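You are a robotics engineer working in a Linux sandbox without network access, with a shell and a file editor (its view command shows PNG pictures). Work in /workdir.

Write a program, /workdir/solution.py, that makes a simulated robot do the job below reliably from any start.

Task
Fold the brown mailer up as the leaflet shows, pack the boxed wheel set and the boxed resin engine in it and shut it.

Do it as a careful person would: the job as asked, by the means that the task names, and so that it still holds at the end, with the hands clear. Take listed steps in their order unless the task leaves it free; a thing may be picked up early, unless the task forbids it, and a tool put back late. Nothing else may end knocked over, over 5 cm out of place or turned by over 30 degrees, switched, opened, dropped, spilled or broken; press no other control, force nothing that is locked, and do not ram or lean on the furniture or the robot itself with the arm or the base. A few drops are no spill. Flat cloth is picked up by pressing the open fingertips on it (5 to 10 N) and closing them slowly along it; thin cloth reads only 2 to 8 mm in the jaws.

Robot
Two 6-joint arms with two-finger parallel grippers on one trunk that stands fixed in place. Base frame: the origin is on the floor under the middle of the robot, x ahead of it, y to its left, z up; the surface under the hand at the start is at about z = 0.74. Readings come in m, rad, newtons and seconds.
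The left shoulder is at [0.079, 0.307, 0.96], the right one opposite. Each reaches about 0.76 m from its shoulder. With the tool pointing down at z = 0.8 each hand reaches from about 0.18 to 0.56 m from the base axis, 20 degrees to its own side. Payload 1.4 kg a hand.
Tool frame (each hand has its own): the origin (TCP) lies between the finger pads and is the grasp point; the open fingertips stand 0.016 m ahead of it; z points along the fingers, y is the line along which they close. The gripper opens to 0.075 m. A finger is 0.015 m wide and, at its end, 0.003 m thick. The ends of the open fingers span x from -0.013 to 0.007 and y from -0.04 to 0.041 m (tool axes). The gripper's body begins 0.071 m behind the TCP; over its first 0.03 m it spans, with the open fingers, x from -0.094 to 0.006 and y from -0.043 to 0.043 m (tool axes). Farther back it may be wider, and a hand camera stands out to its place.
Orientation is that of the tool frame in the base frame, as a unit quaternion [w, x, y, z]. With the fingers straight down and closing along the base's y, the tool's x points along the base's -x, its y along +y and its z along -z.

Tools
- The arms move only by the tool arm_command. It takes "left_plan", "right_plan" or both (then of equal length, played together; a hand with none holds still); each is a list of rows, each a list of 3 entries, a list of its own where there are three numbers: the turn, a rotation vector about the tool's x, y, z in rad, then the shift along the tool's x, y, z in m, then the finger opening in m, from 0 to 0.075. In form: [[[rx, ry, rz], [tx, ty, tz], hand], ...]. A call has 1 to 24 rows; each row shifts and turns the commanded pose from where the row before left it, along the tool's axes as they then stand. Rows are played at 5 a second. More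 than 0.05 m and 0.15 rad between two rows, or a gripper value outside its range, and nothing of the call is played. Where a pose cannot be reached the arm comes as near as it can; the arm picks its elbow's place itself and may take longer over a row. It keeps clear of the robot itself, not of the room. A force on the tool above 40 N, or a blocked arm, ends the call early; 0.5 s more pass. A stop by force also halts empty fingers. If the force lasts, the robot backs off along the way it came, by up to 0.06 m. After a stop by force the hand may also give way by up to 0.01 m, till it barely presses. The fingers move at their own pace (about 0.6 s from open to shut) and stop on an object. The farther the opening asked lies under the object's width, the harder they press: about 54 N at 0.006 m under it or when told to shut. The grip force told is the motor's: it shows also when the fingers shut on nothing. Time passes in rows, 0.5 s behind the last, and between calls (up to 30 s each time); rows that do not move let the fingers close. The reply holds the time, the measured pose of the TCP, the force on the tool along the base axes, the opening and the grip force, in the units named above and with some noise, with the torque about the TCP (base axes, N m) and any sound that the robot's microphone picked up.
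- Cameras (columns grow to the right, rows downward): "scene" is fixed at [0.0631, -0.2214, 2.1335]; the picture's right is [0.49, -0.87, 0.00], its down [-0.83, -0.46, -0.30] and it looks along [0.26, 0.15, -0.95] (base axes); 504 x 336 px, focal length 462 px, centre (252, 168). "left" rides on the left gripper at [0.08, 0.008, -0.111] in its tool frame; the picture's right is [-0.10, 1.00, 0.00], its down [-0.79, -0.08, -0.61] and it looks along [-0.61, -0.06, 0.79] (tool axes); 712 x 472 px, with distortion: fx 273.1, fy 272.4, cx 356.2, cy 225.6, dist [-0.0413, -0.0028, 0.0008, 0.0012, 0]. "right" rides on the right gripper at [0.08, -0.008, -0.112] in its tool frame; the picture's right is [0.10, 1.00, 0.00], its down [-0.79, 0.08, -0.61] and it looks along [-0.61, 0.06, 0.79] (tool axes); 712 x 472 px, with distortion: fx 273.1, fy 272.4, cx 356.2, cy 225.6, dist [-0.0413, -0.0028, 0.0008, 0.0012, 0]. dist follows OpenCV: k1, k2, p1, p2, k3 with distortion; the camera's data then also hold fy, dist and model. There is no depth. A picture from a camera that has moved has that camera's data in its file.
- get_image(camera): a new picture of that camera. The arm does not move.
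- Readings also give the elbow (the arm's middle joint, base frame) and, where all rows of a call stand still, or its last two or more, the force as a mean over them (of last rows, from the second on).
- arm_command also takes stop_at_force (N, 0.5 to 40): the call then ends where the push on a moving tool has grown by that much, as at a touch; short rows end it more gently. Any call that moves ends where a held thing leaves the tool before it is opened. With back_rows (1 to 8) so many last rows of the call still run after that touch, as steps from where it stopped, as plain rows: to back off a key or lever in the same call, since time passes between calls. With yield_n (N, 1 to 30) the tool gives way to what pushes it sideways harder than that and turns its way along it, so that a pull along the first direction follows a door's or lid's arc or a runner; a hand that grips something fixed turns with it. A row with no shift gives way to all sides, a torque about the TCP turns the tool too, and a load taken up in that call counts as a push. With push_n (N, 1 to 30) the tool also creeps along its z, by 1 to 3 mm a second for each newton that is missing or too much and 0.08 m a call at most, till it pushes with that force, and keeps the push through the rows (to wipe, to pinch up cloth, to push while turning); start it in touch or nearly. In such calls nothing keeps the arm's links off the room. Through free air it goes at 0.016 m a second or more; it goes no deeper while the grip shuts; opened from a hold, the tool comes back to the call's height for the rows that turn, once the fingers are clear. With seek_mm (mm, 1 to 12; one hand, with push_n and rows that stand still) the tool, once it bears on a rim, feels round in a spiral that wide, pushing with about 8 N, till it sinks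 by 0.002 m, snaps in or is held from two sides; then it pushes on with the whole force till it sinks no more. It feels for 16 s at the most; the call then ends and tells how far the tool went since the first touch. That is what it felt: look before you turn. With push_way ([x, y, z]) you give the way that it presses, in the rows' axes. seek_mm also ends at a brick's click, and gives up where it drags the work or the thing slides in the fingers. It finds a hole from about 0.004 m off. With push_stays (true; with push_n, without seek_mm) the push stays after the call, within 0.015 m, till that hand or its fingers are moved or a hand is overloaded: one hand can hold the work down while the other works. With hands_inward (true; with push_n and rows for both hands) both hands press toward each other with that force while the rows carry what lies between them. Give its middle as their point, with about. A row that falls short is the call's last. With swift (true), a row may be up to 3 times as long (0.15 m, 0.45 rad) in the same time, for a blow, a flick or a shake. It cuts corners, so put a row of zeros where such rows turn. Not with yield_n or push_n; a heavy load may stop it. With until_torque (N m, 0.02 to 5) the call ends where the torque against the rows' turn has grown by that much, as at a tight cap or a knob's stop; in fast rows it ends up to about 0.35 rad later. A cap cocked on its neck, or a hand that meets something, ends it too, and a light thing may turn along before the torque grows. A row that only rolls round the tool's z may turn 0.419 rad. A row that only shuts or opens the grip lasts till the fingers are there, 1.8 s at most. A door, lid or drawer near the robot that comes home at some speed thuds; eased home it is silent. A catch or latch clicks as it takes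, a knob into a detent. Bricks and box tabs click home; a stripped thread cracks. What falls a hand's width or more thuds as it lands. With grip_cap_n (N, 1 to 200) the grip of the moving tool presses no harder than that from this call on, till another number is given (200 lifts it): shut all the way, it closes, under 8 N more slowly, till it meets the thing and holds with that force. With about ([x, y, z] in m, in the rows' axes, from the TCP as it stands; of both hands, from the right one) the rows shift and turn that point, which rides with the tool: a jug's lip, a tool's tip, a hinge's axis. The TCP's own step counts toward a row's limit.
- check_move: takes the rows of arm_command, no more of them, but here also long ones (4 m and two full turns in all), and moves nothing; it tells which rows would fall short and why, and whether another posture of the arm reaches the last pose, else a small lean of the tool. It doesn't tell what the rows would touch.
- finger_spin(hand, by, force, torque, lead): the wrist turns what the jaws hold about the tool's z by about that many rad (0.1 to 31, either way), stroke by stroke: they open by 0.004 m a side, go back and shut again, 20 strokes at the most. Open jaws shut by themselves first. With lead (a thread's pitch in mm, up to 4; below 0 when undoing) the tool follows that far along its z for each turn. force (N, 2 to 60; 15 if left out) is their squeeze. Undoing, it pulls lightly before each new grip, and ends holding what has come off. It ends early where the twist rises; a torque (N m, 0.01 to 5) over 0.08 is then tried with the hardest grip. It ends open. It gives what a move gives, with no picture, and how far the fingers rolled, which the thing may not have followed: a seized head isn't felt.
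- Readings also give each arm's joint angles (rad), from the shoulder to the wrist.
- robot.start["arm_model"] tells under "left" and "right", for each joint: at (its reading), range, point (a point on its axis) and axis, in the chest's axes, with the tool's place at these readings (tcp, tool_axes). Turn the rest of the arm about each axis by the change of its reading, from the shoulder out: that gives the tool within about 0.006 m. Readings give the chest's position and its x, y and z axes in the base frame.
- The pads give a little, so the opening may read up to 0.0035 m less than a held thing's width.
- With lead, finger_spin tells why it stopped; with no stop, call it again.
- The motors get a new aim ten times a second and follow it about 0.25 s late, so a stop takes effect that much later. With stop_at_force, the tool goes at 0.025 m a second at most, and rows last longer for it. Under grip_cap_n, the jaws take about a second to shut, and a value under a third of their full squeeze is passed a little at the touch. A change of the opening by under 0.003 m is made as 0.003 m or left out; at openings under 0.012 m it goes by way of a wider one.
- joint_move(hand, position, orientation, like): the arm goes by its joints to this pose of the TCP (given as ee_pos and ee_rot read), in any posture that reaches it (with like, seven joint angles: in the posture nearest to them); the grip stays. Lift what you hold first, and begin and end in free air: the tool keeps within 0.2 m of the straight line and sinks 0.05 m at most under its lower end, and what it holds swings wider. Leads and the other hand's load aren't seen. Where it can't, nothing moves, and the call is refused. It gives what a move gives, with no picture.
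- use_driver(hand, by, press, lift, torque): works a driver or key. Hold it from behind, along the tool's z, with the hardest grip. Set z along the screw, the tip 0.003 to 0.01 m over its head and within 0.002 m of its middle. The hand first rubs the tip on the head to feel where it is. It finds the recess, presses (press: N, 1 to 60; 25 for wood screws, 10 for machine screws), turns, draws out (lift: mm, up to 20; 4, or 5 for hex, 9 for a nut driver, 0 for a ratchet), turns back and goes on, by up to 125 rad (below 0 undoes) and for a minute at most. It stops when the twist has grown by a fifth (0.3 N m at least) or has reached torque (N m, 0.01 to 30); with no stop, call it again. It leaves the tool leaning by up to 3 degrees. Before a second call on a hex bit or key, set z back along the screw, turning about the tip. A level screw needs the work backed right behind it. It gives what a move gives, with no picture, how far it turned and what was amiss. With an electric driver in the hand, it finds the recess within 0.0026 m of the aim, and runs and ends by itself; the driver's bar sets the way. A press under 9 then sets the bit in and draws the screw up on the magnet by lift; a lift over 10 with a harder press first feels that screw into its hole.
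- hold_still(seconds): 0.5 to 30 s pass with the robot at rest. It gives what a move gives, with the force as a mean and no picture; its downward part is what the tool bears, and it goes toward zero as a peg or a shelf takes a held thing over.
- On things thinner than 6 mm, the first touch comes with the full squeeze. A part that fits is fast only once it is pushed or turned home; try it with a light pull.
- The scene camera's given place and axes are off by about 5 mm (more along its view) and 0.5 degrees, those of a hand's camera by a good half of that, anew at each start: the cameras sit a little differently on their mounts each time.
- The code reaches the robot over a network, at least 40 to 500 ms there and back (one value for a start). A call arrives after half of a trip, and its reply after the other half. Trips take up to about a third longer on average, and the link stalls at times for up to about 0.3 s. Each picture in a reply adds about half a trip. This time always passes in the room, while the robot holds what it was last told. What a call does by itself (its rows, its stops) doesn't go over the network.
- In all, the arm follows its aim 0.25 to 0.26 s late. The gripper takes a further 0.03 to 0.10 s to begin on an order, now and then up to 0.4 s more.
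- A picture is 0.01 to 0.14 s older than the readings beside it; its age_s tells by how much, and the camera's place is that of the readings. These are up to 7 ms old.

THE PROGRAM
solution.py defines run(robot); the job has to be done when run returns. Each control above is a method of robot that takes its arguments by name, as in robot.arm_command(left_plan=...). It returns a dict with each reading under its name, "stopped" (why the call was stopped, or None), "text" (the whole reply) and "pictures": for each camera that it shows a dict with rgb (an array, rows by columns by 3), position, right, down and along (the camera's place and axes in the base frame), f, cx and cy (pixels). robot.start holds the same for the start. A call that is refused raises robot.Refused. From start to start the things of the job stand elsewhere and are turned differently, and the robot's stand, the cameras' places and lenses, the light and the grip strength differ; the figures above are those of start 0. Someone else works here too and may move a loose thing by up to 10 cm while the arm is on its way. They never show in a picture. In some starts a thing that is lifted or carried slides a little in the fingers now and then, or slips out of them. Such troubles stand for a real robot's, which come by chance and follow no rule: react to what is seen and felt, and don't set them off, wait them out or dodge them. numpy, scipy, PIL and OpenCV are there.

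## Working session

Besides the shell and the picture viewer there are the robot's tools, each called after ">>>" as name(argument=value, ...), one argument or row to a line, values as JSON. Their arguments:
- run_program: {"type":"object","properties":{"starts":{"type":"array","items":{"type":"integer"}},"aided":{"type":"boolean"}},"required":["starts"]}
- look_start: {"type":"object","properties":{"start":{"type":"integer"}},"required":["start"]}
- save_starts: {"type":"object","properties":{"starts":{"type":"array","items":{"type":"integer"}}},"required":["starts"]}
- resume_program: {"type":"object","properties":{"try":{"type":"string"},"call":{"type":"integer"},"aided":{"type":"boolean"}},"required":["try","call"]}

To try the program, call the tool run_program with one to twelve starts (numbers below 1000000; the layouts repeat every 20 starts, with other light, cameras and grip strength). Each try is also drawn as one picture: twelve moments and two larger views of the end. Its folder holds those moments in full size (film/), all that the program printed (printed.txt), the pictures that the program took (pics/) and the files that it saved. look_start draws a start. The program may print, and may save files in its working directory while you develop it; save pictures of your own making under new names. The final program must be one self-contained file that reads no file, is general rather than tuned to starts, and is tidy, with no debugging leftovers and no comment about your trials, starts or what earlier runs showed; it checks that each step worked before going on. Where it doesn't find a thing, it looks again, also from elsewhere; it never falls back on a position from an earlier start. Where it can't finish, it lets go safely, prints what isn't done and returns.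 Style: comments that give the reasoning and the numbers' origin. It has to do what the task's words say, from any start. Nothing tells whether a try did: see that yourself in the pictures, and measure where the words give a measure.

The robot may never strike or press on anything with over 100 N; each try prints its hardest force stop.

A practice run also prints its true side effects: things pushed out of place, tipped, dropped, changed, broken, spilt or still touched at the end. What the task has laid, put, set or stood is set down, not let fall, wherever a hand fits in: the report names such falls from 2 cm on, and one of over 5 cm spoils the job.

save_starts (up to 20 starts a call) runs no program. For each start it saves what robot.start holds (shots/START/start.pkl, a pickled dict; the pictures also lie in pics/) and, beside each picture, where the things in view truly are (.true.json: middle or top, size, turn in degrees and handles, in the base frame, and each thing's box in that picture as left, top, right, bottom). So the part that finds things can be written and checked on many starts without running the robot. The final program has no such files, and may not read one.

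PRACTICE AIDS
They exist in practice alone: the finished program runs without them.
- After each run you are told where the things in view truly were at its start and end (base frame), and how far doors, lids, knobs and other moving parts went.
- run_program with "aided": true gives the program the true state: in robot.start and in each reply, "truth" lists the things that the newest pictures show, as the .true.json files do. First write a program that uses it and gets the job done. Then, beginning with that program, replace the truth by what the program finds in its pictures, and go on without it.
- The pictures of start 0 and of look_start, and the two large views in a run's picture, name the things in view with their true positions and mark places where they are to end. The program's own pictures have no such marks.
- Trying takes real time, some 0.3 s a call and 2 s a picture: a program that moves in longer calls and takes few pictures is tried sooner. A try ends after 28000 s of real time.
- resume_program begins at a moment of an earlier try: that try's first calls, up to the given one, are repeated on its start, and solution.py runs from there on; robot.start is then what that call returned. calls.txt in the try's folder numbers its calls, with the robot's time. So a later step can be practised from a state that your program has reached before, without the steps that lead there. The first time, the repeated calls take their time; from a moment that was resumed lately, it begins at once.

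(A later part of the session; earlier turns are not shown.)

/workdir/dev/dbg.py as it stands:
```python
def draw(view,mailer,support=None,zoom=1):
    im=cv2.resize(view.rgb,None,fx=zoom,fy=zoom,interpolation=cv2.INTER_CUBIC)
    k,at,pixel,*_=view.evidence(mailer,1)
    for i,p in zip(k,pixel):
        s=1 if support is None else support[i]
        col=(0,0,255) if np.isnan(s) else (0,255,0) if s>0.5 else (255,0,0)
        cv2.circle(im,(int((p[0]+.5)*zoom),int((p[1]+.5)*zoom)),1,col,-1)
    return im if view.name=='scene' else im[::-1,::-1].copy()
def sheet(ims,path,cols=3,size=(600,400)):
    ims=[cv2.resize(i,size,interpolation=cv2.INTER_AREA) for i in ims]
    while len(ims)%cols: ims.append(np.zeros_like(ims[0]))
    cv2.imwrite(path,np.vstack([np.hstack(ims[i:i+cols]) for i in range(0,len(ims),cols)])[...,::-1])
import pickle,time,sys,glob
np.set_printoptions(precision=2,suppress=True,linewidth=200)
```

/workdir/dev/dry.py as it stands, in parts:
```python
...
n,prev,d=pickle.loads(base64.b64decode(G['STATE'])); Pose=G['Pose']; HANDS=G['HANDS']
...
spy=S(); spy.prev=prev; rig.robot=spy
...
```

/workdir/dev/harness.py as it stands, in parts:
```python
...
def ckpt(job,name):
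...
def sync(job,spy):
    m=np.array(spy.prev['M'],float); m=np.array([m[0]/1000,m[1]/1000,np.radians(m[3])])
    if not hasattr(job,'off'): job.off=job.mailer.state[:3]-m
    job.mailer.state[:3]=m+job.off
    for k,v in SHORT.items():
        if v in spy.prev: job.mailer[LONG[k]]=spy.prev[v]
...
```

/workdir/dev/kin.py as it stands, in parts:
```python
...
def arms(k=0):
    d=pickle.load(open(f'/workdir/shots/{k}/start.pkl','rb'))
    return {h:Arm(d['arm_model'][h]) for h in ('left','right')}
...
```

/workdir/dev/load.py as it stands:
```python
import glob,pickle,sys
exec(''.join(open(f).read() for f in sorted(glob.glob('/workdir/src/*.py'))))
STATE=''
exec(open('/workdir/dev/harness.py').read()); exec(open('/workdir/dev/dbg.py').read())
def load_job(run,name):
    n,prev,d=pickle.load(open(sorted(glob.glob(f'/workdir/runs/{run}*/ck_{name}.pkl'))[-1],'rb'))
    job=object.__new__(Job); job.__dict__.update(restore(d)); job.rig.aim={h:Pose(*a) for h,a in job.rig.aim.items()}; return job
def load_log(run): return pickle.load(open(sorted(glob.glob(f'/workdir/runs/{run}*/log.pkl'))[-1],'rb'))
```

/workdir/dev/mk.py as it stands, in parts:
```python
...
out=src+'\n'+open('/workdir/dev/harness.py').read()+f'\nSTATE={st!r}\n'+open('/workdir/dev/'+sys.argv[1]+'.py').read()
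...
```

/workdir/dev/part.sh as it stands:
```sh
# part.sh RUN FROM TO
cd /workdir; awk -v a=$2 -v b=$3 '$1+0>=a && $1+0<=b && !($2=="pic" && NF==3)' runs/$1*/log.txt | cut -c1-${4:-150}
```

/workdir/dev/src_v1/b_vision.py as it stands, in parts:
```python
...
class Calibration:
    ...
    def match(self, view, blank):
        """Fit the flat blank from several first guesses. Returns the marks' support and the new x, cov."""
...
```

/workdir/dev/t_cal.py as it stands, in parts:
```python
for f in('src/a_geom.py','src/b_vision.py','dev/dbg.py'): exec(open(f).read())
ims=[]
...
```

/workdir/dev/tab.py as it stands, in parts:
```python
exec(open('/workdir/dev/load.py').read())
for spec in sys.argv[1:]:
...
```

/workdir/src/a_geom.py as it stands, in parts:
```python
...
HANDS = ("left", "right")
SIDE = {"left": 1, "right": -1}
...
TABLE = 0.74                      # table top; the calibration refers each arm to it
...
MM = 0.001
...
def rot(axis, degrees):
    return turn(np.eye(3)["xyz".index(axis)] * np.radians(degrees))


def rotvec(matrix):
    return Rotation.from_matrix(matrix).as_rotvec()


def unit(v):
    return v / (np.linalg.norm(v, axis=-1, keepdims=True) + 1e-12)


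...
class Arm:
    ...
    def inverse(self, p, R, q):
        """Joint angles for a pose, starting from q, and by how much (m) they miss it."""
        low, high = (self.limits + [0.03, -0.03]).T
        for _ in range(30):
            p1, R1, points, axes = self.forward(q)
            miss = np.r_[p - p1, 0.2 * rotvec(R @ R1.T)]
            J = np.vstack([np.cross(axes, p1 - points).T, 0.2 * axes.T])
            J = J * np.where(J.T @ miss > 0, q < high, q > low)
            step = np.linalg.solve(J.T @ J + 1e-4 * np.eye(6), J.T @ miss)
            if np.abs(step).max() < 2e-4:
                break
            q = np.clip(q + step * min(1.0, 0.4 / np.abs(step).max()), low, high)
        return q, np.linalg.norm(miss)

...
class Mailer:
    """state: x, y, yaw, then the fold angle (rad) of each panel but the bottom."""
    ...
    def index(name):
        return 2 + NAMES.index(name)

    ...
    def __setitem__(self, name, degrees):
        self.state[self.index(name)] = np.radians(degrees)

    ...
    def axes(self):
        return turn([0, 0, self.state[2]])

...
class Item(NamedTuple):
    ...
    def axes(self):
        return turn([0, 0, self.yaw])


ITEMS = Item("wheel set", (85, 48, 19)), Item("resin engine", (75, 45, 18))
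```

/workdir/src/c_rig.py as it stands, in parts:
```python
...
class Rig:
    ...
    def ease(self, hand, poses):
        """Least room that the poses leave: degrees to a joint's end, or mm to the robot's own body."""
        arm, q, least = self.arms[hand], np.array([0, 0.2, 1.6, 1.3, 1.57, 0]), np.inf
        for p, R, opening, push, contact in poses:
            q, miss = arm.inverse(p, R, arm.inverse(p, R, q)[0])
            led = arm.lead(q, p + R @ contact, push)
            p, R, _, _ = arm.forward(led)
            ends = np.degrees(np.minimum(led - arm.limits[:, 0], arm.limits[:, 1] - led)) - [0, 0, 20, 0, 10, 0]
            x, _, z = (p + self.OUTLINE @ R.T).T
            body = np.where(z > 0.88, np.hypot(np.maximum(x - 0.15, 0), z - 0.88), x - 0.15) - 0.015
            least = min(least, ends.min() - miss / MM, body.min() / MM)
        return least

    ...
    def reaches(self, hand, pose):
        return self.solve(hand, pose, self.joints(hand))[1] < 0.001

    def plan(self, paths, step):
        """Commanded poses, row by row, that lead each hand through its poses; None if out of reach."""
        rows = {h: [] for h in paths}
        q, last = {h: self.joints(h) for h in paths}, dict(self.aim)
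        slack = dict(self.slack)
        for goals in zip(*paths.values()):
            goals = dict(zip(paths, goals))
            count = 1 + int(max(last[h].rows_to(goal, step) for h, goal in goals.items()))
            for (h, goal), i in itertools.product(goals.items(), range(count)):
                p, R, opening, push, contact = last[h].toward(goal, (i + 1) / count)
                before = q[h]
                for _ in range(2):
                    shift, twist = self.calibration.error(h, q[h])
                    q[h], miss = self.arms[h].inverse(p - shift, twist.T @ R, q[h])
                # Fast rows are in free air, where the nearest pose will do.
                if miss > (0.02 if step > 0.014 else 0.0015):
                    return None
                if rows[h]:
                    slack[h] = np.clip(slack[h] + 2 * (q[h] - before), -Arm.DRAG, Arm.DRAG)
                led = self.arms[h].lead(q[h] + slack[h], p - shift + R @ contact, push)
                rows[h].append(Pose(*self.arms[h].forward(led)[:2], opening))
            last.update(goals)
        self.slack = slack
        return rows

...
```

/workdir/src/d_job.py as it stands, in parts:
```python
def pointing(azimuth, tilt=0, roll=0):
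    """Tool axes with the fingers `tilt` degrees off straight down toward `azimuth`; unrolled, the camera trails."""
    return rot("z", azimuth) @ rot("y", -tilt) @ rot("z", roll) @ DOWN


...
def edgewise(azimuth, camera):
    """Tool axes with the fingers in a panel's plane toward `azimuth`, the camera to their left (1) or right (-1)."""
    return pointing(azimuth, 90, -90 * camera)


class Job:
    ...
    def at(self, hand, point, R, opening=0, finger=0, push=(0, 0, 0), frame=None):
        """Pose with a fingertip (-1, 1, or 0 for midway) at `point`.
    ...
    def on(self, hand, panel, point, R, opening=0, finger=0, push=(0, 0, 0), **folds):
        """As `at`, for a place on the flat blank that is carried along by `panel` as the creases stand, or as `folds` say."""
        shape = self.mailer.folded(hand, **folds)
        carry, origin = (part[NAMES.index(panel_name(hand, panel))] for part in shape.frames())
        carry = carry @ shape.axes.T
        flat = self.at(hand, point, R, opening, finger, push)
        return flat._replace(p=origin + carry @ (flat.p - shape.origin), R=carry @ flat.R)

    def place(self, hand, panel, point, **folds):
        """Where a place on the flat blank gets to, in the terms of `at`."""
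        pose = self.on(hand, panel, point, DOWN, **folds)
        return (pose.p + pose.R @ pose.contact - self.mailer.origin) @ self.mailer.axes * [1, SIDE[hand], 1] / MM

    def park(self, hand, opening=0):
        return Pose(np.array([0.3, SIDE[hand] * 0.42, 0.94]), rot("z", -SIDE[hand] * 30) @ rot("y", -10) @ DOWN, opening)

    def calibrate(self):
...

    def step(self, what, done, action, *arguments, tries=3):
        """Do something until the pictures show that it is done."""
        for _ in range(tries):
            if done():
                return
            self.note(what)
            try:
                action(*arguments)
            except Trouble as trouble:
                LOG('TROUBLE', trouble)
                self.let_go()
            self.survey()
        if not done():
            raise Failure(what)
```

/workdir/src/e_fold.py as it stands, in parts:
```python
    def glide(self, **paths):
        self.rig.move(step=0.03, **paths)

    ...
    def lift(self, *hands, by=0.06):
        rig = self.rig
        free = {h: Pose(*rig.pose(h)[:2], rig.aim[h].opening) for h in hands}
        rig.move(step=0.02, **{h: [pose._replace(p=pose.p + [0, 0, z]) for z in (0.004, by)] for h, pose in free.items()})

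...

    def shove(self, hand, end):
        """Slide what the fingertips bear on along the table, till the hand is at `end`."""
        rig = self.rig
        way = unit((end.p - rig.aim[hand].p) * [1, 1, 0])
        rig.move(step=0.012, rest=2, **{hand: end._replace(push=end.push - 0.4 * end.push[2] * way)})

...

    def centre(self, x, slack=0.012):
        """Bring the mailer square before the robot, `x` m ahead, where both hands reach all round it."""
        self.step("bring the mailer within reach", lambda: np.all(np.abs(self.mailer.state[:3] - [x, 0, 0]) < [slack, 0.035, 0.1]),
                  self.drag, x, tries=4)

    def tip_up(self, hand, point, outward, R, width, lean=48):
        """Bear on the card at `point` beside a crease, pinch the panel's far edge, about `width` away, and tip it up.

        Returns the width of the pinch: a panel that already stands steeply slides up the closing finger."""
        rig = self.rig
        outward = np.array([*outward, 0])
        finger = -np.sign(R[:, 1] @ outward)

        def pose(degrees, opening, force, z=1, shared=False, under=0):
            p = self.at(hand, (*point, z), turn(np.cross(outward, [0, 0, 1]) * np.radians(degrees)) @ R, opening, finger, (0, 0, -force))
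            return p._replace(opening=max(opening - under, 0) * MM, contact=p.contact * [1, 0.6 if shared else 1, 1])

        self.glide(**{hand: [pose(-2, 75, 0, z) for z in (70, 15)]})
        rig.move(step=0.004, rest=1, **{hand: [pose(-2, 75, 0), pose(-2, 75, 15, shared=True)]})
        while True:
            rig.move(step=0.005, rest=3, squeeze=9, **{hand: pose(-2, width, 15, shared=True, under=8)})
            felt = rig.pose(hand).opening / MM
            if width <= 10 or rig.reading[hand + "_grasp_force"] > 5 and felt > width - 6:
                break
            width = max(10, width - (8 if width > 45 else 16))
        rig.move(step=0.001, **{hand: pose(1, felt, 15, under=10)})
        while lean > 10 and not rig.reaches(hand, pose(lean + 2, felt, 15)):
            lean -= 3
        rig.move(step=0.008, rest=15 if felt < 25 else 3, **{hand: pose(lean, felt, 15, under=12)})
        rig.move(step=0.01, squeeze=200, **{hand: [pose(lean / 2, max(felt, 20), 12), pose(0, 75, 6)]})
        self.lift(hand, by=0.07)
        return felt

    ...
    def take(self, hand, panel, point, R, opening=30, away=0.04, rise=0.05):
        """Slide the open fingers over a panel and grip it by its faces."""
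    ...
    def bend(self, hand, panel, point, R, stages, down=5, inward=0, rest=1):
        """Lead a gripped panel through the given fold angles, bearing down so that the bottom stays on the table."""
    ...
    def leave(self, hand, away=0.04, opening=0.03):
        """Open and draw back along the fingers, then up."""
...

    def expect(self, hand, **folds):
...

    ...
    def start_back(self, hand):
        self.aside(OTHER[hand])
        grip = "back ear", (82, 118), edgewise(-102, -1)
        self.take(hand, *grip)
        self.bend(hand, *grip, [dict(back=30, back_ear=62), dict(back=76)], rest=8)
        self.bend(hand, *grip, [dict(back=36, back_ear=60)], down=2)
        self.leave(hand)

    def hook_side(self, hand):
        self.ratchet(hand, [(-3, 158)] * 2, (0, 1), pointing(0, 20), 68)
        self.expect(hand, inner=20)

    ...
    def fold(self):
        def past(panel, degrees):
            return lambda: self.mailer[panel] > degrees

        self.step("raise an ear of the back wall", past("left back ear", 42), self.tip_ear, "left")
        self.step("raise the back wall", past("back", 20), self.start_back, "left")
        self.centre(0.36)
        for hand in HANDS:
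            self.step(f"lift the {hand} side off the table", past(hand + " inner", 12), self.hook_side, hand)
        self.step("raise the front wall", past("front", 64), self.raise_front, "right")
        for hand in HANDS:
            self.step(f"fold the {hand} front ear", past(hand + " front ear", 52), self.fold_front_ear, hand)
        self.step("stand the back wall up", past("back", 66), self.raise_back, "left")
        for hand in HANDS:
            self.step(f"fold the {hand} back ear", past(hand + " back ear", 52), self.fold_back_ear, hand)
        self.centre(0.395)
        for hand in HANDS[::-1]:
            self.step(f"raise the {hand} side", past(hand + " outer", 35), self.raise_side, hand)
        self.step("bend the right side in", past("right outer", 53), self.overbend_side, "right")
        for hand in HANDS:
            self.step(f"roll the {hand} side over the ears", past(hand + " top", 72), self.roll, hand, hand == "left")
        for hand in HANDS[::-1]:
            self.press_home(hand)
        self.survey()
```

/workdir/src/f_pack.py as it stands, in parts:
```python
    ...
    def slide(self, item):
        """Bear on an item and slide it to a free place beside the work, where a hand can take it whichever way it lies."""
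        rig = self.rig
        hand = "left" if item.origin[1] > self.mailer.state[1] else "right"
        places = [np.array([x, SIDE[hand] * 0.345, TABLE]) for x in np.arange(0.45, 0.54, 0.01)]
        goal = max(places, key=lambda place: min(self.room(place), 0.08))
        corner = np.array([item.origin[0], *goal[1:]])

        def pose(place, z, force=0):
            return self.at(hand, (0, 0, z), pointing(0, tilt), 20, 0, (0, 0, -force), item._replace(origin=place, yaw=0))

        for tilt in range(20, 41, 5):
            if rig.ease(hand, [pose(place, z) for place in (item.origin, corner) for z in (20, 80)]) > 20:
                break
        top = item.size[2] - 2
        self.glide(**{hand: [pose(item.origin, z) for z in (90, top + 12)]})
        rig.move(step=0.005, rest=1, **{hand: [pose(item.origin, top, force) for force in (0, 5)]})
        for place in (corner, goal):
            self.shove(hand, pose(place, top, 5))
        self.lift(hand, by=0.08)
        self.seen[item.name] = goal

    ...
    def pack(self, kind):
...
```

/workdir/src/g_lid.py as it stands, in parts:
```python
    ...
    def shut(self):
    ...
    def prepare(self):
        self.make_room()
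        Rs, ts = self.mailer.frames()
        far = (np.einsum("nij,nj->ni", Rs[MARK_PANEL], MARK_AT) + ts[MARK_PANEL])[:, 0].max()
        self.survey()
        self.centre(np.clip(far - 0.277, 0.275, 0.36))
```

```bash
cd /workdir; sh dev/part.sh 089_start36 71 106 110 | grep "lbe\|M=" ; python3 - <<'EOF'
s=open('src/e_fold.py').read()
a=s.index('    def shove('); b=s.index('    def centre(')
s=s[:a]+'''    def shove(self, **ends):
        """Slide what the fingertips bear on along the table; its friction takes about 0.4 of their load."""
        rig = self.rig
        rig.move(step=0.012, rest=2, **{h: end._replace(push=end.push - 0.4 * end.push[2] * unit((end.p - rig.aim[h].p) * [1, 1, 0]))
                                        for h, end in ends.items()})

    def drag(self, x):
        """Slide and turn the mailer with a hand on each of its flat sides."""
        def poses(z, force=0):
            return {h: self.at(h, (10, 130, z), pointing(-97 - SIDE[h] * np.degrees(self.mailer.state[2]), 28), 4, 0, (0, 0, -force))
                    for h in HANDS}

        self.glide(**poses(90))
        self.glide(**poses(14))
        for force in (0, 7):
            self.rig.move(step=0.005, **poses(1, force))
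        self.mailer.state[:3] = x, 0, 0
        self.shove(**poses(1, 7))
        self.lift(*HANDS, by=0.09)

'''+s[b:]
s=s.replace("< [slack, 0.035, 0.1])","< [slack, 0.025, 0.07])")
s=s.replace('''        grip = "back ear", (82, 118), edgewise(-102, -1)
        self.take(hand, *grip)''','''        self.expect(hand, back_ear=min(60, self.mailer[hand + " back ear"]))
        grip = "back ear", (82, 118), edgewise(-100, -1)
        self.take(hand, *grip, 40)''')
open('src/e_fold.py','w').write(s)
EOF
cat > dev/margins.py <<'EOF'
# least joint/body margin of every step over a range of mailer poses
import sys
exec(open('/workdir/dev/load.py').read()); import traceback,collections
job=load_job('011','cal'); rig=job.rig; rig.calibration.x[:]=0; job.seen={}
REC=collections.OrderedDict(); cur=['']
def move(step=0.03,rest=0,squeeze=None,**paths):
    for h,path in paths.items():
        for P in (path if isinstance(path,list) else [path]):
            m=job.mailer; fn=[f.name for f in traceback.extract_stack() if f.name not in('move','glide','sweep')][-1]
            if fn not in('aside','survey'): REC.setdefault(cur[0],[]).append((h,fn,m.state[0],P._replace(p=(P.p-m.origin)@m.axes,R=m.axes.T@P.R,push=P.push@m.axes)))
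            rig.aim[h]=P; rig.reading[h+'_grasp_force']=10
rig.move=move; rig.pose=lambda h:rig.aim[h]._replace(opening=rig.aim[h].opening+0.004); rig.force=lambda h:np.zeros(3); rig.look=lambda c:None; rig.reaches=lambda *a:True
Job.track=lambda *a,**k:None; Job.note=lambda j,w:cur.__setitem__(0,w)
job.mailer=Mailer(float(sys.argv[1]) if len(sys.argv)>1 else 0.36,0,0); job.fold(); job.shut()
for what,rec in list(REC.items())[:int(sys.argv[2]) if len(sys.argv)>2 else 99]:
    seen=set(); rec=[r for r in rec if abs(r[3].p[1])<0.4 and not((k:=(r[0],tuple(r[3].p.round(3)))) in seen or seen.add(k))]; out=what[:30].ljust(30)
    for cases in ([(0,0,0)],[(dx,dy,a) for dx in(-.015,.015) for dy in(-.03,.03) for a in(-4,4)]):
        worst=(999,)
        for dx,dy,a in cases:
            A=rot('z',a)
            for h,fn,x,P in rec:
                P=P._replace(p=A@P.p+[x+dx,dy,TABLE],R=A@P.R,push=A@P.push); e=rig.ease(h,[P])
                if e<worst[0]:
                    q=rig.arms[h].inverse(P.p,P.R,np.array([0,0.2,1.6,1.3,1.57,0]))[0]; l=rig.arms[h].limits; mg=np.degrees(np.minimum(q-l[:,0],l[:,1]-q))
                    worst=(round(e),h[0]+('j%d'%(mg.argmin()+1) if mg.min()<max(e,0)+12 else 'body'),fn,int(dx*1000),int(dy*1000),a,int(P.p[2]*1000-740))
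        out+=' '+str(worst).replace("'","").replace(' ','').ljust(40)
    print(out)
EOF
python3 dev/margins.py; python3 dev/margins.py 0.275 3
```

```text
73  L 80,83,0|80,158,-2 F0.1,-0.5,-15.5 g75/0 M=(363,-6,1,1,0) 
74  L 80,84,0|80,144,-1 F0.9,-0.6,-16.4 g60/11 M=(363,-5,1,1,0) 
75  L 80,85,0|80,144,2 F0.6,-0.8,-16.1 g60/10 lbe=4 
76  L 79,83,2|80,116,38 F0.2,0.0,-14.7 g48/0 M=(363,-6,1,1,0) lbe=7 
81  L 80,84,0|80,144,-1 F0.5,-0.6,-16.0 g60/11 M=(364,-4,1,1,0) 
82  L 80,85,0|80,144,2 F0.4,-0.7,-15.9 g59/10 lbe=11 
83  L 78,87,2|78,119,38 F0.3,-0.5,-14.5 g48/6 M=(363,-7,1,1,0) lbe=58 
84  L 81,90,2|80,165,5 F0.8,-2.0,-8.7 g75/0 lbe=17 
85  L 83,91,73|82,165,76 F-0.1,-0.0,-0.1 g75/0 lbe=20 
88  L 80,83,0|79,140,-1 F0.7,-0.6,-15.9 g57/9 M=(363,-5,1,1,0) lbe=21 
89  L 80,84,0|79,140,2 F0.2,-0.5,-15.6 g56/8 lbe=25 
90  L 80,92,11|80,119,44 F-0.1,-0.8,-16.1 g43/0 M=(363,-5,1,0,0) lbe=38 {'stopped': 'stopped in row 14 (left h
91  L 79,85,2|79,115,35 F0.5,-0.7,-14.8 g44/0 R -77,414,183 F0.0,-0.2,0.2 M=(362,-5,1,0,0) 
92  L 80,88,1|79,162,2 F-0.1,-1.0,-7.1 g75/0 M=(363,-5,1,0,0) 
93  L 80,89,64|77,164,63 F-2.8,1.7,5.5 g75/0 M=(363,-6,0,0,0) 
95  L 79,80,0|79,155,-2 F-0.0,-0.1,-15.2 g75/0 M=(363,-6,1,0,0) 
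96  L 78,81,0|78,132,-2 F0.6,0.0,-15.5 g51/0 M=(364,-3,1,0,0) 
97  L 78,83,0|78,125,-2 F0.4,0.3,-15.3 g42/0 lbe=49 
98  L 78,83,0|78,115,-1 F0.7,0.2,-15.6 g33/0 lbe=61 
99  L 78,82,0|78,100,-0 F0.7,0.1,-15.7 g18/0 lbe=78 
100  L 78,89,1 F0.6,-0.6,-16.3 g4/7 M=(364,-4,1,0,0) lbe=91 
101  L 78,89,1 F0.6,-0.7,-16.4 g4/7 lbe=94 
102  L 78,79,2 F2.0,1.6,-14.8 g4/10 M=(367,-13,1,1,0) lbe=127 
103  L 78,79,2 F1.9,1.6,-14.7 g4/9 lbe=128 
104  L 82,82,2|82,157,2 F0.2,-0.3,-6.8 g75/0 M=(367,-12,1,1,0) lbe=73 
105  L 81,81,69|81,156,68 F-0.8,0.8,1.8 g75/0 M=(367,-12,0,1,0) 
raise an ear of the back wall  (27,lj4,tip_up,0,0,0,26)                 (-10,lj4,tip_up,15,-30,4,26)            
raise the back wall            (-4,lj4,bend,0,0,0,41)                   (-19,lj4,bend,-15,30,4,41)              
lift the left side off the tab (17,lbody,tip_up,0,0,0,17)               (-12,lbody,tip_up,-15,30,4,16)          
lift the right side off the ta (17,rbody,tip_up,0,0,0,17)               (-12,rbody,tip_up,-15,-30,-4,16)        
raise the front wall           (16,rbody,tip_up,0,0,0,15)               (-1,rbody,tip_up,-15,-30,-4,15)         
fold the left front ear        (11,lj6,take,0,0,0,53)                   (3,lbody,take,-15,30,4,53)              
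fold the right front ear       (12,rj6,take,0,0,0,53)                   (4,rbody,take,-15,-30,-4,53)            
stand the back wall up         (0,lbody,bend,0,0,0,38)                  (-11,lbody,bend,-15,30,4,51)            
fold the right back ear        (-1,rbody,bend,0,0,0,50)                 (-10,rbody,bend,-15,-30,-4,50)          
bring the mailer within reach  (36,rj6,drag,0,0,0,17)                   (26,lbody,drag,-15,30,4,17)             
raise the right side           (17,rbody,raise_side,0,0,0,37)           (6,rbody,raise_side,-15,30,-4,37)       
raise the left side            (17,lbody,raise_side,0,0,0,37)           (6,lbody,raise_side,-15,-30,4,37)       
bend the right side in         (14,rbody,overbend_side,0,0,0,79)        (5,rbody,overbend_side,-15,30,-4,77)    
roll the left side over the ea (14,lbody,roll,0,0,0,80)                 (5,lbody,roll,-15,-30,4,61)             
roll the right side over the e (14,rbody,roll,0,0,0,80)                 (5,rbody,roll,-15,30,-4,73)             
crease the left wing of the li (19,lj4,take,0,0,0,222)                  (5,lj4,take,15,30,-4,222)               
crease the right wing of the l (14,rj4,take,0,0,0,221)                  (-2,rj4,take,15,-30,4,221)              
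crease the tuck flap           (10,rj4,bend,0,0,0,174)                  (-5,rj4,take,15,30,4,251)               
fold the tuck flap in          (17,rj4,pinch_flap,0,0,0,194)            (-24,rj4,pinch_flap,15,30,-4,252)       
fold the right wing in         (7,rj6,pinch_wing,0,0,0,116)             (-14,rj6,pinch_wing,-15,-30,4,116)      
fold the left wing in          (7,lj6,pinch_wing,0,0,0,116)             (-14,lj6,pinch_wing,-15,30,-4,116)      
shut the lid                   (18,lj4,tuck,0,0,0,173)                  (-24,lj4,tuck,15,-30,4,243)             
raise an ear of the back wall  (-2,lbody,tip_up,0,0,0,15)               (-25,lbody,tip_up,-15,30,4,16)          
raise the back wall            (-43,lj4,bend,0,0,0,41)                  (-72,lj3,bend,15,30,4,41)               
bring the mailer within reach  (14,lbody,drag,0,0,0,17)                 (5,rbody,drag,-15,-30,-4,17)            
```

```bash
cd /workdir; python3 - <<'EOF'
s=open('src/a_geom.py').read()
s=s.replace('''        """Joint angles for a pose, starting from q, and by how much (m) they miss it."""''','''        """Joint angles for a pose, starting from q, and by how much (m) they miss it.

        A degree counts as one millimetre only, so at a joint's end the hand leans and keeps its place."""''')
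s=s.replace("0.2 * rotvec(R @ R1.T)","0.057 * rotvec(R @ R1.T)").replace("0.2 * axes.T","0.057 * axes.T").replace("1e-4 * np.eye(6), J.T @ miss","5e-5 * np.eye(6), J.T @ miss")
open('src/a_geom.py','w').write(s)
s=open('src/c_rig.py').read()
s=s.replace("miss > (0.02 if step > 0.014 else 0.0015)","miss > (0.03 if step > 0.014 else 0.01)")
s=s.replace("[1] < 0.001\n","[1] < 0.002\n").replace("ends.min() - miss / MM","ends.min() - 3 * miss / MM")
open('src/c_rig.py','w').write(s)
s=open('src/e_fold.py').read()
a=s.index('        grip = "back ear", (82, 118)'); b=s.index('    def hook_side')
s=s[:a]+'''        stages = [dict(back=30, back_ear=58), dict(back=55, back_ear=48), dict(back=78, back_ear=28)]
        grips = [("back ear", (84, 121), edgewise(azimuth, -1)) for azimuth in range(-100, -136, -7)]
        grip = max(grips, key=lambda g: self.rig.ease(hand, [self.on(hand, g[0], (*g[1], 0), g[2], **folds) for folds in [{}] + stages]))
        self.take(hand, *grip, 40, 0.03, 0.03)
        self.bend(hand, *grip, stages, rest=8)
        self.bend(hand, *grip, [dict(back=36, back_ear=60)], down=2)
        self.leave(hand)

'''+s[b:]
open('src/e_fold.py','w').write(s)
s=open('src/f_pack.py').read()
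s=s.replace("self.shove(hand, pose(place, top, 5))","self.shove(**{hand: pose(place, top, 5)})")
open('src/f_pack.py','w').write(s)
s=open('dev/margins.py').read()
s=s.replace("if fn not in('aside','survey'):","if step<0.0149 and 'right' not in cur[0]:")
s=s.replace("for cases in ([(0,0,0)],[(dx,dy,a) for dx in(-.015,.015) for dy in(-.03,.03) for a in(-4,4)]):","for cases in [[(dx,dy,a) for dy,a in((-.018,-3),(.018,3),(.018,-3),(-.018,3))] for dx in XS]:")
s=s.replace("[x+dx,dy,TABLE]","[dx,dy,TABLE]").replace("out+=' '+str(worst).replace(\"'\",\"\").replace(' ','').ljust(40)","out+=('%4d %s'%worst[:2]).ljust(11)")
s=s.replace("for what,rec in","XS=eval(sys.argv[3]) if len(sys.argv)>3 else (.33,.35,.37,.39,.41,.43); print(XS)\nfor what,rec in")
open('dev/margins.py','w').write(s)
EOF
python3 dev/margins.py;  python3 dev/margins.py 0.28 2 "(.26,.275,.29,.31,.33)"
```

```text
(0.33, 0.35, 0.37, 0.39, 0.41, 0.43)
raise an ear of the back wall   20 lj4     18 lj4     13 lj4     -9 lj4    -16 lj4    -23 lj4   
raise the back wall              1 lbody    5 lbody   -3 lj4    -55 lj4    -53 lj4    -74 lj3   
lift the left side off the tab -23 lbody   -4 lbody   16 lbody   22 lbody   27 lbody   31 lj4   
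raise the front wall           -13 rbody    6 rbody   14 rbody   10 rj4    -46 rj4    -46 rj4   
fold the left front ear          1 lbody    5 lbody   10 lj6     14 lj6     16 lj6     18 lj6   
stand the back wall up         -22 lbody   -6 lbody   -1 lbody    3 lbody    8 lbody   13 lbody 
bring the mailer within reach   24 lbody   29 lbody   34 rj6     36 lj6     35 lj6     34 lj6   
raise the left side            -18 lbody    0 lbody    5 lbody   10 lbody   15 lbody   20 lbody 
roll the left side over the ea -37 lbody  -19 lbody   -1 lbody    9 lbody   14 lbody   19 lbody 
crease the left wing of the li   1 rbody    5 rbody   10 rbody   15 rbody   20 rbody   25 rbody 
crease the tuck flap            -5 rj4     -1 rj4      2 rj4      6 rj4     10 rj4    -16 rj4   
fold the tuck flap in           20 rj4     18 rj4     16 rj4     12 rj4      2 rj4    -17 rj4   
fold the left wing in            1 rbody    5 rbody    7 lj5      7 lj5      7 lj5      7 lj5   
shut the lid                    21 lj4     19 lj4     17 lj4     13 lj4      8 lj4    -18 lj4   
(0.26, 0.275, 0.29, 0.31, 0.33)
raise an ear of the back wall  -23 lbody   -9 lbody    5 lbody   22 lj4     20 lj4   
raise the back wall             -8 lbody   -4 lbody    0 lbody  -10 lj4    -43 lj4   
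```

```bash
cd /workdir; python3 - <<'EOF'
s=open('src/d_job.py').read()
s=s.replace("*arguments, tries=3):","*arguments, ahead=None, tries=3):")
s=s.replace('''            self.note(what)
''','''            if ahead:
                self.centre(*ahead)
            self.note(what)
''')
open('src/d_job.py','w').write(s)
s=open('src/e_fold.py').read()
a=s.index('    def centre('); b=s.index('    def tip_up(')
s=s[:a]+'''    def centre(self, near, far):
        """Bring the mailer square before the robot, between `near` and `far` m ahead."""
        def there():
            x, y, yaw = self.mailer.state[:3]
            return near < x < far and abs(y) < 0.022 and abs(yaw) < np.radians(4)

        self.step("bring the mailer within reach", there, self.drag, (near + far) / 2, tries=4)

'''+s[b:]
a=s.index('        self.step("raise an ear'); b=s.index('        self.step("bend the right side in"')
s=s[:a]+'''        self.step("raise an ear of the back wall", past("left back ear", 42), self.tip_ear, "left", ahead=self.flat)
        self.step("raise the back wall", past("back", 20), self.start_back, "left", ahead=self.flat)
        for hand in HANDS:
            self.step(f"lift the {hand} side off the table", past(hand + " inner", 12), self.hook_side, hand, ahead=(0.356, 0.39))
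        self.step("raise the front wall", past("front", 64), self.raise_front, "right", ahead=(0.355, 0.388))
        for hand in HANDS:
            self.step(f"fold the {hand} front ear", past(hand + " front ear", 52), self.fold_front_ear, hand, ahead=(0.36, 0.43))
        self.step("stand the back wall up", past("back", 66), self.raise_back, "left", ahead=(0.38, 0.41))
        for hand in HANDS:
            self.step(f"fold the {hand} back ear", past(hand + " back ear", 52), self.fold_back_ear, hand, ahead=(0.375, 0.415))
        if self.mailer["right outer"] < 20:
            self.centre(0.385, 0.41)
        for hand in HANDS[::-1]:
            self.step(f"raise the {hand} side", past(hand + " outer", 35), self.raise_side, hand)
'''+s[b:]
open('src/e_fold.py','w').write(s)
s=open('src/g_lid.py').read()
s=s.replace("        self.centre(np.clip(far - 0.277, 0.275, 0.36))\n","        self.flat = tuple(np.clip(far - 0.277, 0.283, 0.345) + np.array([-0.012, 0.012]))\n")
open('src/g_lid.py','w').write(s)
EOF
cat > dev/x1.py <<'EOF'
def experiment(job,spy):
    spy.verbose=True
    if job.mailer is None: job.calibrate(); sync(job,spy); ckpt(job,'cal')
    if not hasattr(job,'flat'): job.seen={}; job.prepare()
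    if job.mailer['right top']<85: job.fold()
    if job.mailer['left wing']<20:
        for kind in ITEMS: job.note('pack'); job.pack(kind)
    job.shut()
    job.glide(**{h:job.park(h) for h in HANDS})
EOF
cat > dev/steps.py <<'EOF'
import sys,glob,re,time
print(time.strftime('%T'))
for d in sorted(glob.glob(f'/workdir/runs/{sys.argv[1]}*')):
    print('==',d[14:]); out=[]; prev={}
    for l in open(d+'/log.txt').read().split('\n'):
        if l.startswith('STEP'): out.append(re.sub(r'\b(the|of|off|table|within|over|wall|lid(?= t=\d+ ))\b ','',l[5:])+':')
        elif not out: continue
        elif l.startswith('  M'):
            m,a=l[4:].split(')',1); a=dict(x.split('=') for x in a.split('|')[0].split())
            out[-1]+=' '+m.replace(' ','')+')'+' '.join(k+v for k,v in a.items() if abs(int(v)-int(prev.get(k,0)))>3)+('|'+l.split('|')[1] if '|' in l else ''); prev=a
        elif l.startswith('TROUBLE'): out[-1]+=' !'+l[8:90]
        elif l.startswith('[('): out[-1]+=' END '+l[-(70 if 'Failure' in l else 250):]
        elif l.startswith('  item'): out[-1]+=l[6:].replace(', ',',')
        elif re.match(r'\d+ .*\{',l):
            t=l[l.index('{'):]; k='short' if 'reach' in t else 'lost' if 'held thing' in t else 'click' if 'click' in t else t[:70]
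            if '['+k not in out[-1]: out[-1]+=' [%s %s]'%(k,l.split()[0])
    print('\n'.join(o for o in out[-int(sys.argv[2]) if len(sys.argv)>2 else 0:] if 'bring' not in o or 'END' in o or '!' in o))
EOF
python3 dev/mk.py x1 089_start28 cal; python3 dev/dry.py | grep -v "lift<\|free_box\|^--" | cut -c1-150 | uniq | head -20; python3 dev/mk.py x1
```

```text
/workdir/runs/089_start28 31
body 19 gap 99 (43, 'l3') tip_up<ratchet<tip_ear
body 99 gap 99 (2, 'l4') glide<take<start_back
body 99 gap 99 (4, 'l4') take<start_back
PATH right ri:-1(f-1@0 row9/10) glide<press<raise_back
body 77 gap -4 (37, 'r3') bend<raise_side
body 88 gap 11 (49, 'r3') bend<raise_side
PATH right rfe:-2(f-1@15 row2/12) ro:-5(f-1@28 row3/12) rt:-7(f-1@35 row3/12) ri:-13(palm@99 row2/12) overbend_side
PATH right ri:-3(f-1@41 row8/9) glide<take<erect
body 87 gap 4 (49, 'r3') seat<roll
body 57 gap 4 (52, 'r4') seat<roll
body 87 gap 3 (49, 'l3') seat<roll
body 62 gap 5 (51, 'l4') seat<roll
PATH left table:-1(f+1@0 row2/3) pack
PATH right table:-1(f+1@0 row2/3) pack
body 99 gap 99 (6, 'l6') glide<pinch_wing
dry ok, 1115 s
```

>>> run_program(
  starts=[36,28,35,23],
  aided=true,
)

```text
start 36: the program ran to its end; ended at 287 s after 144 calls; force stops 0; side effects: none; picture: runs/090_start36/film.png
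truly, at the start (base frame, m): brown mailer middle [0.39, -0.045, 0.741], turned -90.0 degrees; boxed wheel set middle [0.571, 0.188, 0.749], turned -130.0 degrees; brown mailer inside top [0.394, -0.045, 0.743], turned -90.0 degrees; boxed resin engine middle [0.573, -0.282, 0.749], turned -49.0 degrees; brown mailer right inner wall middle [0.39, -0.24, 0.741], turned to 0.0 degrees (shut 90.0, open 0.0); brown mailer right wall top middle [0.39, -0.205, 0.741], turned to 0.0 degrees (shut 90.0, open 0.0); brown mailer right front ear middle [0.303, -0.161, 0.741], turned to -0.0 degrees (shut 90.0, open 0.0); brown mailer left inner wall middle [0.389, 0.149, 0.741], turned to 0.0 degrees (shut 90.0, open 0.0); folded blue t-shirt middle [0.56, 0.653, 0.771], turned -89.0 degrees; brown mailer right outer wall middle [0.39, -0.17, 0.741], turned to -0.0 degrees (shut 90.0, open 0.0); folded blue t-shirt middle [0.563, 0.657, 0.75], turned -91.0 degrees; brown mailer left wall top middle [0.389, 0.114, 0.741], turned to 0.0 degrees (shut 90.0, open 0.0)
truly, at the end (base frame, m): brown mailer middle [0.347, -0.01, 0.742], turned -91.0 degrees; boxed wheel set middle [0.457, 0.346, 0.749], turned -129.0 degrees; brown mailer inside top [0.351, -0.01, 0.743], turned -91.0 degrees; boxed resin engine middle [0.467, -0.347, 0.749], turned -49.0 degrees; brown mailer right front ear middle [0.259, -0.123, 0.742], turned to 0.0 degrees (shut 90.0, open 0.0); brown mailer right wall top middle [0.345, -0.17, 0.742], turned to 0.1 degrees (shut 90.0, open 0.0); brown mailer right outer wall middle [0.345, -0.135, 0.742], turned to 0.0 degrees (shut 90.0, open 0.0); brown mailer left front ear middle [0.263, 0.107, 0.742], turned to 0.0 degrees (shut 90.0, open 0.0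); brown mailer right inner wall middle [0.344, -0.204, 0.742], turned to -0.0 degrees (shut 90.0, open 0.0); brown mailer left wall top middle [0.35, 0.15, 0.742], turned to 0.1 degrees (shut 90.0, open 0.0); brown mailer left outer wall middle [0.349, 0.115, 0.742], turned to 0.0 degrees (shut 90.0, open 0.0); brown mailer left inner wall middle [0.35, 0.184, 0.742], turned to -0.0 degrees (shut 90.0, open 0.0); brown mailer left back ear middle [0.435, 0.084, 0.766], turned to 78.9 degrees (shut 90.0, open 0.0); brown mailer front wall middle [0.26, -0.008, 0.742], turned to 0.0 degrees (shut 90.0, open 0.0); brown mailer right back ear middle [0.432, -0.126, 0.742], turned to 0.0 degrees (shut 90.0, open 0.0); brown mailer back wall middle [0.435, -0.011, 0.742], turned to -0.0 degrees (shut 90.0, open 0.0)
truly, parts that move: brown mailer right inner wall turns from 90 (shut) to 0 (open) degrees: 0 at the start, 0 to 0 on the way, -0 at the end; brown mailer right wall top turns from 90 (shut) to 0 (open) degrees: 0 at the start, 0 to 0.1 on the way, 0.1 at the end; brown mailer right front ear turns from 90 (shut) to 0 (open) degrees: -0 at the start, -0 to -0 on the way, 0 at the end; brown mailer left inner wall turns from 90 (shut) to 0 (open) degrees: 0 at the start, 0 to 0 on the way, -0 at the end; brown mailer right outer wall turns from 90 (shut) to 0 (open) degrees: -0 at the start, -0 to -0 on the way, 0 at the end; brown mailer left wall top turns from 90 (shut) to 0 (open) degrees: 0 at the start, 0 to 0.1 on the way, 0.1 at the end; brown mailer left front ear turns from 90 (shut) to 0 (open) degrees: -0 at the start, -0 to -0 on the way, 0 at the end; brown mailer left outer wall turns from 90 (shut) to 0 (open) degrees: -0 at the start, -0 to -0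 on the way, 0 at the end
EXC

start 28: the program ran to its end; ended at 257 s after 138 calls; force stops 0; side effects: none; picture: runs/090_start28/film.png
truly, at the start (base frame, m): brown mailer middle [0.254, -0.043, 0.741], turned -76.0 degrees; boxed wheel set middle [0.387, 0.225, 0.749], turned 115.0 degrees; brown mailer inside top [0.258, -0.042, 0.743], turned -76.0 degrees; boxed resin engine middle [0.441, -0.203, 0.749], turned -78.0 degrees; brown mailer left back ear middle [0.309, 0.09, 0.741], turned to 0.0 degrees (shut 90.0, open 0.0); brown mailer right wall top middle [0.294, -0.198, 0.741], turned to 0.0 degrees (shut 90.0, open 0.0); brown mailer right inner wall middle [0.303, -0.231, 0.741], turned to 0.0 degrees (shut 90.0, open 0.0); brown mailer right outer wall middle [0.286, -0.164, 0.741], turned to -0.0 degrees (shut 90.0, open 0.0); brown mailer right back ear middle [0.367, -0.133, 0.741], turned to 0.0 degrees (shut 90.0, open 0.0); brown mailer left lid wing middle [0.397, 0.103, 0.741], turned to 0.0 degrees (shut 90.0, open 0.0); brown mailer left outer wall middle [0.223, 0.078, 0.741], turned to -0.0 degrees (shut 90.0, open 0.0); brown mailer back wall middle [0.34, -0.021, 0.741], turned to -0.0 degrees (shut 90.0, open 0.0); brown mailer left wall top middle [0.214, 0.112, 0.741], turned to 0.0 degrees (shut 90.0, open 0.0); brown mailer lid middle [0.423, 0.001, 0.741], turned to -0.0 degrees (shut 90.0, open 0.0); brown mailer left inner wall middle [0.206, 0.145, 0.741], turned to 0.0 degrees (shut 90.0, open 0.0); brown mailer right front ear middle [0.199, -0.176, 0.741], turned to -0.0 degrees (shut 90.0, open 0.0)
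truly, at the end (base frame, m): brown mailer middle [0.281, -0.006, 0.742], turned -88.0 degrees; boxed wheel set middle [0.454, 0.346, 0.749], turned 116.0 degrees; brown mailer inside top [0.285, -0.006, 0.743], turned -88.0 degrees; boxed resin engine middle [0.454, -0.346, 0.749], turned -78.0 degrees; brown mailer left front ear middle [0.191, 0.106, 0.742], turned to 0.0 degrees (shut 90.0, open 0.0); brown mailer right front ear middle [0.199, -0.123, 0.742], turned to 0.0 degrees (shut 90.0, open 0.0); brown mailer right wall top middle [0.287, -0.166, 0.742], turned to 0.2 degrees (shut 90.0, open 0.0); brown mailer right outer wall middle [0.285, -0.131, 0.741], turned to -0.0 degrees (shut 90.0, open 0.0); brown mailer left wall top middle [0.276, 0.154, 0.742], turned to 0.1 degrees (shut 90.0, open 0.0); brown mailer left outer wall middle [0.277, 0.119, 0.742], turned to -0.0 degrees (shut 90.0, open 0.0); brown mailer right inner wall middle [0.288, -0.2, 0.742], turned to 0.1 degrees (shut 90.0, open 0.0); brown mailer left inner wall middle [0.275, 0.188, 0.742], turned to -0.0 degrees (shut 90.0, open 0.0); brown mailer left back ear middle [0.365, 0.094, 0.766], turned to 74.2 degrees (shut 90.0, open 0.0); brown mailer front wall middle [0.194, -0.009, 0.742], turned to 0.0 degrees (shut 90.0, open 0.0); brown mailer right back ear middle [0.372, -0.118, 0.742], turned to 0.1 degrees (shut 90.0, open 0.0); brown mailer back wall middle [0.37, -0.003, 0.742], turned to -0.0 degrees (shut 90.0, open 0.0)
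truly, parts that move: brown mailer left back ear turns from 90 (shut) to 0 (open) degrees: 0 at the start, 0 to 129.7 on the way, 74.2 at the end; brown mailer right wall top turns from 90 (shut) to 0 (open) degrees: 0 at the start, 0 to 0.2 on the way, 0.2 at the end; brown mailer right inner wall turns from 90 (shut) to 0 (open) degrees: 0 at the start, 0 to 0.1 on the way, 0.1 at the end; brown mailer right outer wall turns from 90 (shut) to 0 (open) degrees: -0 at the start, -0 to 0.4 on the way, -0 at the end; brown mailer right back ear turns from 90 (shut) to 0 (open) degrees: 0 at the start, 0 to 0.1 on the way, 0.1 at the end; brown mailer left lid wing turns from 90 (shut) to 0 (open) degrees: 0 at the start, 0 to 0.1 on the way, 0.1 at the end; brown mailer left outer wall turns from 90 (shut) to 0 (open) degrees: -0 at the start, -0 to 0.1 on the way, -0 at the end; brown mailer back wall turns from 90 (shut) to 0 (open) degrees: -0 at the start, -0 to -0 on the way, -0 at the end
EXC

start 35: the program ran to its end; ended at 943 s after 466 calls; force stops 0; side effects: none; picture: runs/090_start35/film.png
truly, at the start (base frame, m): brown mailer middle [0.307, 0.154, 0.741], turned -110.0 degrees; boxed wheel set middle [0.502, 0.341, 0.749], turned 119.0 degrees; brown mailer inside top [0.311, 0.152, 0.743], turned -110.0 degrees; boxed resin engine middle [0.457, -0.259, 0.749], turned 113.0 degrees; brown mailer left front ear middle [0.264, 0.291, 0.741], turned to -0.0 degrees (shut 90.0, open 0.0); brown mailer left inner wall middle [0.372, 0.336, 0.741], turned to 0.0 degrees (shut 90.0, open 0.0); brown mailer left wall top middle [0.361, 0.304, 0.741], turned to 0.0 degrees (shut 90.0, open 0.0); brown mailer left outer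 wall middle [0.349, 0.271, 0.741], turned to -0.0 degrees (shut 90.0, open 0.0); brown mailer front wall middle [0.225, 0.183, 0.741], turned to 0.0 degrees (shut 90.0, open 0.0); brown mailer left back ear middle [0.427, 0.233, 0.741], turned to 0.0 degrees (shut 90.0, open 0.0); folded blue t-shirt middle [0.51, 0.753, 0.771], turned -89.0 degrees; folded blue t-shirt middle [0.513, 0.757, 0.75], turned -91.0 degrees
truly, at the end (base frame, m): brown mailer middle [0.413, -0.152, 0.741], turned -83.0 degrees; boxed wheel set middle [0.502, 0.341, 0.749], turned 119.0 degrees; brown mailer inside top [0.417, -0.151, 0.743], turned -83.0 degrees; boxed resin engine middle [0.447, -0.345, 0.749], turned 112.0 degrees; brown mailer left inner wall middle [0.399, -0.034, 0.818], turned to 70.6 degrees (shut 90.0, open 0.0); brown mailer right inner wall middle [0.431, -0.3, 0.823], turned to 24.1 degrees (shut 90.0, open 0.0); brown mailer left wall top middle [0.397, -0.016, 0.792], turned to 11.5 degrees (shut 90.0, open 0.0); brown mailer right front ear middle [0.381, -0.255, 0.778], turned to 70.1 degrees (shut 90.0, open 0.0); brown mailer right lid wing middle [0.51, -0.246, 0.856], turned to 0.0 degrees (shut 90.0, open 0.0); brown mailer left lid wing middle [0.49, -0.037, 0.855], turned to -12.8 degrees (shut 90.0, open 0.0); brown mailer right wall top middle [0.43, -0.288, 0.791], turned to 0.7 degrees (shut 90.0, open 0.0); brown mailer tuck flap middle [0.518, -0.139, 0.936], turned to -0.0 degrees (shut 90.0, open 0.0); brown mailer lid middle [0.498, -0.142, 0.856], turned to -1.0 degrees (shut 90.0, open 0.0); brown mailer left front ear middle [0.358, -0.059, 0.778], turned to 70.5 degrees (shut 90.0, open 0.0); brown mailer front wall middle [0.347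, -0.16, 0.771], turned to 70.5 degrees (shut 90.0, open 0.0); brown mailer right outer wall middle [0.427, -0.265, 0.765], turned to 48.1 degrees (shut 90.0, open 0.0)
truly, parts that move: brown mailer left front ear turns from 90 (shut) to 0 (open) degrees: -0 at the start, -0 to 115.8 on the way, 70.5 at the end; brown mailer left inner wall turns from 90 (shut) to 0 (open) degrees: 0 at the start, 0 to 121.4 on the way, 70.6 at the end; brown mailer left wall top turns from 90 (shut) to 0 (open) degrees: 0 at the start, -16.7 to 34.8 on the way, 11.5 at the end; brown mailer left outer wall turns from 90 (shut) to 0 (open) degrees: -0 at the start, -0.1 to 91.8 on the way, 48.6 at the end; brown mailer front wall turns from 90 (shut) to 0 (open) degrees: 0 at the start, 0 to 123.8 on the way, 70.5 at the end; brown mailer left back ear turns from 90 (shut) to 0 (open) degrees: 0 at the start, -8.7 to 119.6 on the way, 75.1 at the end; brown mailer back wall turns from 90 (shut) to 0 (open) degrees: -0 at the start, -0.1 to 89 on the way, 65.4 at the end; brown mailer right outer wall turns from 90 (shut) to 0 (open) degrees: -0 at the start, -2.3 to 103 on the way, 48.1 at the end
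EXC

start 23: the program ran to its end; ended at 1272 s after 600 calls; force stops 0; side effects: none; picture: runs/090_start23/film.png
truly, at the start (base frame, m): brown mailer middle [0.384, -0.044, 0.741], turned -118.0 degrees; boxed wheel set middle [0.58, 0.222, 0.749], turned -167.0 degrees; brown mailer inside top [0.387, -0.046, 0.743], turned -118.0 degrees; boxed resin engine middle [0.573, -0.329, 0.749], turned 27.0 degrees; brown mailer right inner wall middle [0.293, -0.216, 0.741], turned to 0.0 degrees (shut 90.0, open 0.0); brown mailer right wall top middle [0.309, -0.186, 0.741], turned to 0.0 degrees (shut 90.0, open 0.0); brown mailer left front ear middle [0.361, 0.098, 0.741], turned to -0.0 degrees (shut 90.0, open 0.0); brown mailer right back ear middle [0.407, -0.186, 0.741], turned to 0.0 degrees (shut 90.0, open 0.0); brown mailer right lid wing middle [0.489, -0.219, 0.741], turned to 0.0 degrees (shut 90.0, open 0.0); brown mailer left inner wall middle [0.474, 0.128, 0.741], turned to 0.0 degrees (shut 90.0, open 0.0); folded blue t-shirt middle [0.61, 0.653, 0.771], turned -89.0 degrees; brown mailer right outer wall middle [0.325, -0.155, 0.741], turned to -0.0 degrees (shut 90.0, open 0.0)
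truly, at the end (base frame, m): brown mailer middle [0.418, -0.046, 0.741], turned -98.0 degrees; boxed wheel set middle [0.458, 0.345, 0.749], turned -167.0 degrees; brown mailer inside top [0.422, -0.047, 0.743], turned -98.0 degrees; boxed resin engine middle [0.573, -0.329, 0.749], turned 27.0 degrees; brown mailer right inner wall middle [0.395, -0.202, 0.817], turned to 25.5 degrees (shut 90.0, open 0.0); brown mailer left inner wall middle [0.433, 0.059, 0.808], turned to 74.0 degrees (shut 90.0, open 0.0); brown mailer left wall top middle [0.437, 0.087, 0.793], turned to 33.2 degrees (shut 90.0, open 0.0); brown mailer right lid wing middle [0.487, -0.163, 0.856], turned to 0.0 degrees (shut 90.0, open 0.0); brown mailer right wall top middle [0.397, -0.188, 0.786], turned to 0.2 degrees (shut 90.0, open 0.0); brown mailer left front ear middle [0.393, 0.053, 0.776], turned to 78.9 degrees (shut 90.0, open 0.0); brown mailer right front ear middle [0.365, -0.137, 0.776], turned to 72.5 degrees (shut 90.0, open 0.0); brown mailer left lid wing middle [0.523, 0.044, 0.855], turned to -15.6 degrees (shut 90.0, open 0.0); brown mailer left outer wall middle [0.434, 0.067, 0.766], turned to 49.5 degrees (shut 90.0, open 0.0); brown mailer right outer wall middle [0.401, -0.162, 0.763], turned to 41.6 degrees (shut 90.0, open 0.0); brown mailer right back ear middle [0.444, -0.149, 0.777], turned to 70.7 degrees (shut 90.0, open 0.0); brown mailer left back ear middle [0.471, 0.043, 0.777], turned to 74.9 degrees (shut 90.0, open 0.0)
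truly, parts that move: brown mailer right inner wall turns from 90 (shut) to 0 (open) degrees: 0 at the start, 0 to 69 on the way, 25.5 at the end; brown mailer right wall top turns from 90 (shut) to 0 (open) degrees: 0 at the start, -5.3 to 12.7 on the way, 0.2 at the end; brown mailer left front ear turns from 90 (shut) to 0 (open) degrees: -0 at the start, -3 to 115.3 on the way, 78.9 at the end; brown mailer right back ear turns from 90 (shut) to 0 (open) degrees: 0 at the start, -5.2 to 115.1 on the way, 70.7 at the end; brown mailer right lid wing turns from 90 (shut) to 0 (open) degrees: 0 at the start, 0 to 0 on the way, 0 at the end; brown mailer left inner wall turns from 90 (shut) to 0 (open) degrees: 0 at the start, -0.2 to 126.7 on the way, 74 at the end; brown mailer right outer wall turns from 90 (shut) to 0 (open) degrees: -0 at the start, -2.7 to 100.2 on the way, 41.6 at the end; brown mailer right front ear turns from 90 (shut) to 0 (open) degrees: -0 at the start, -3 to 118.2 on the way, 72.5 at the end
EXC
```

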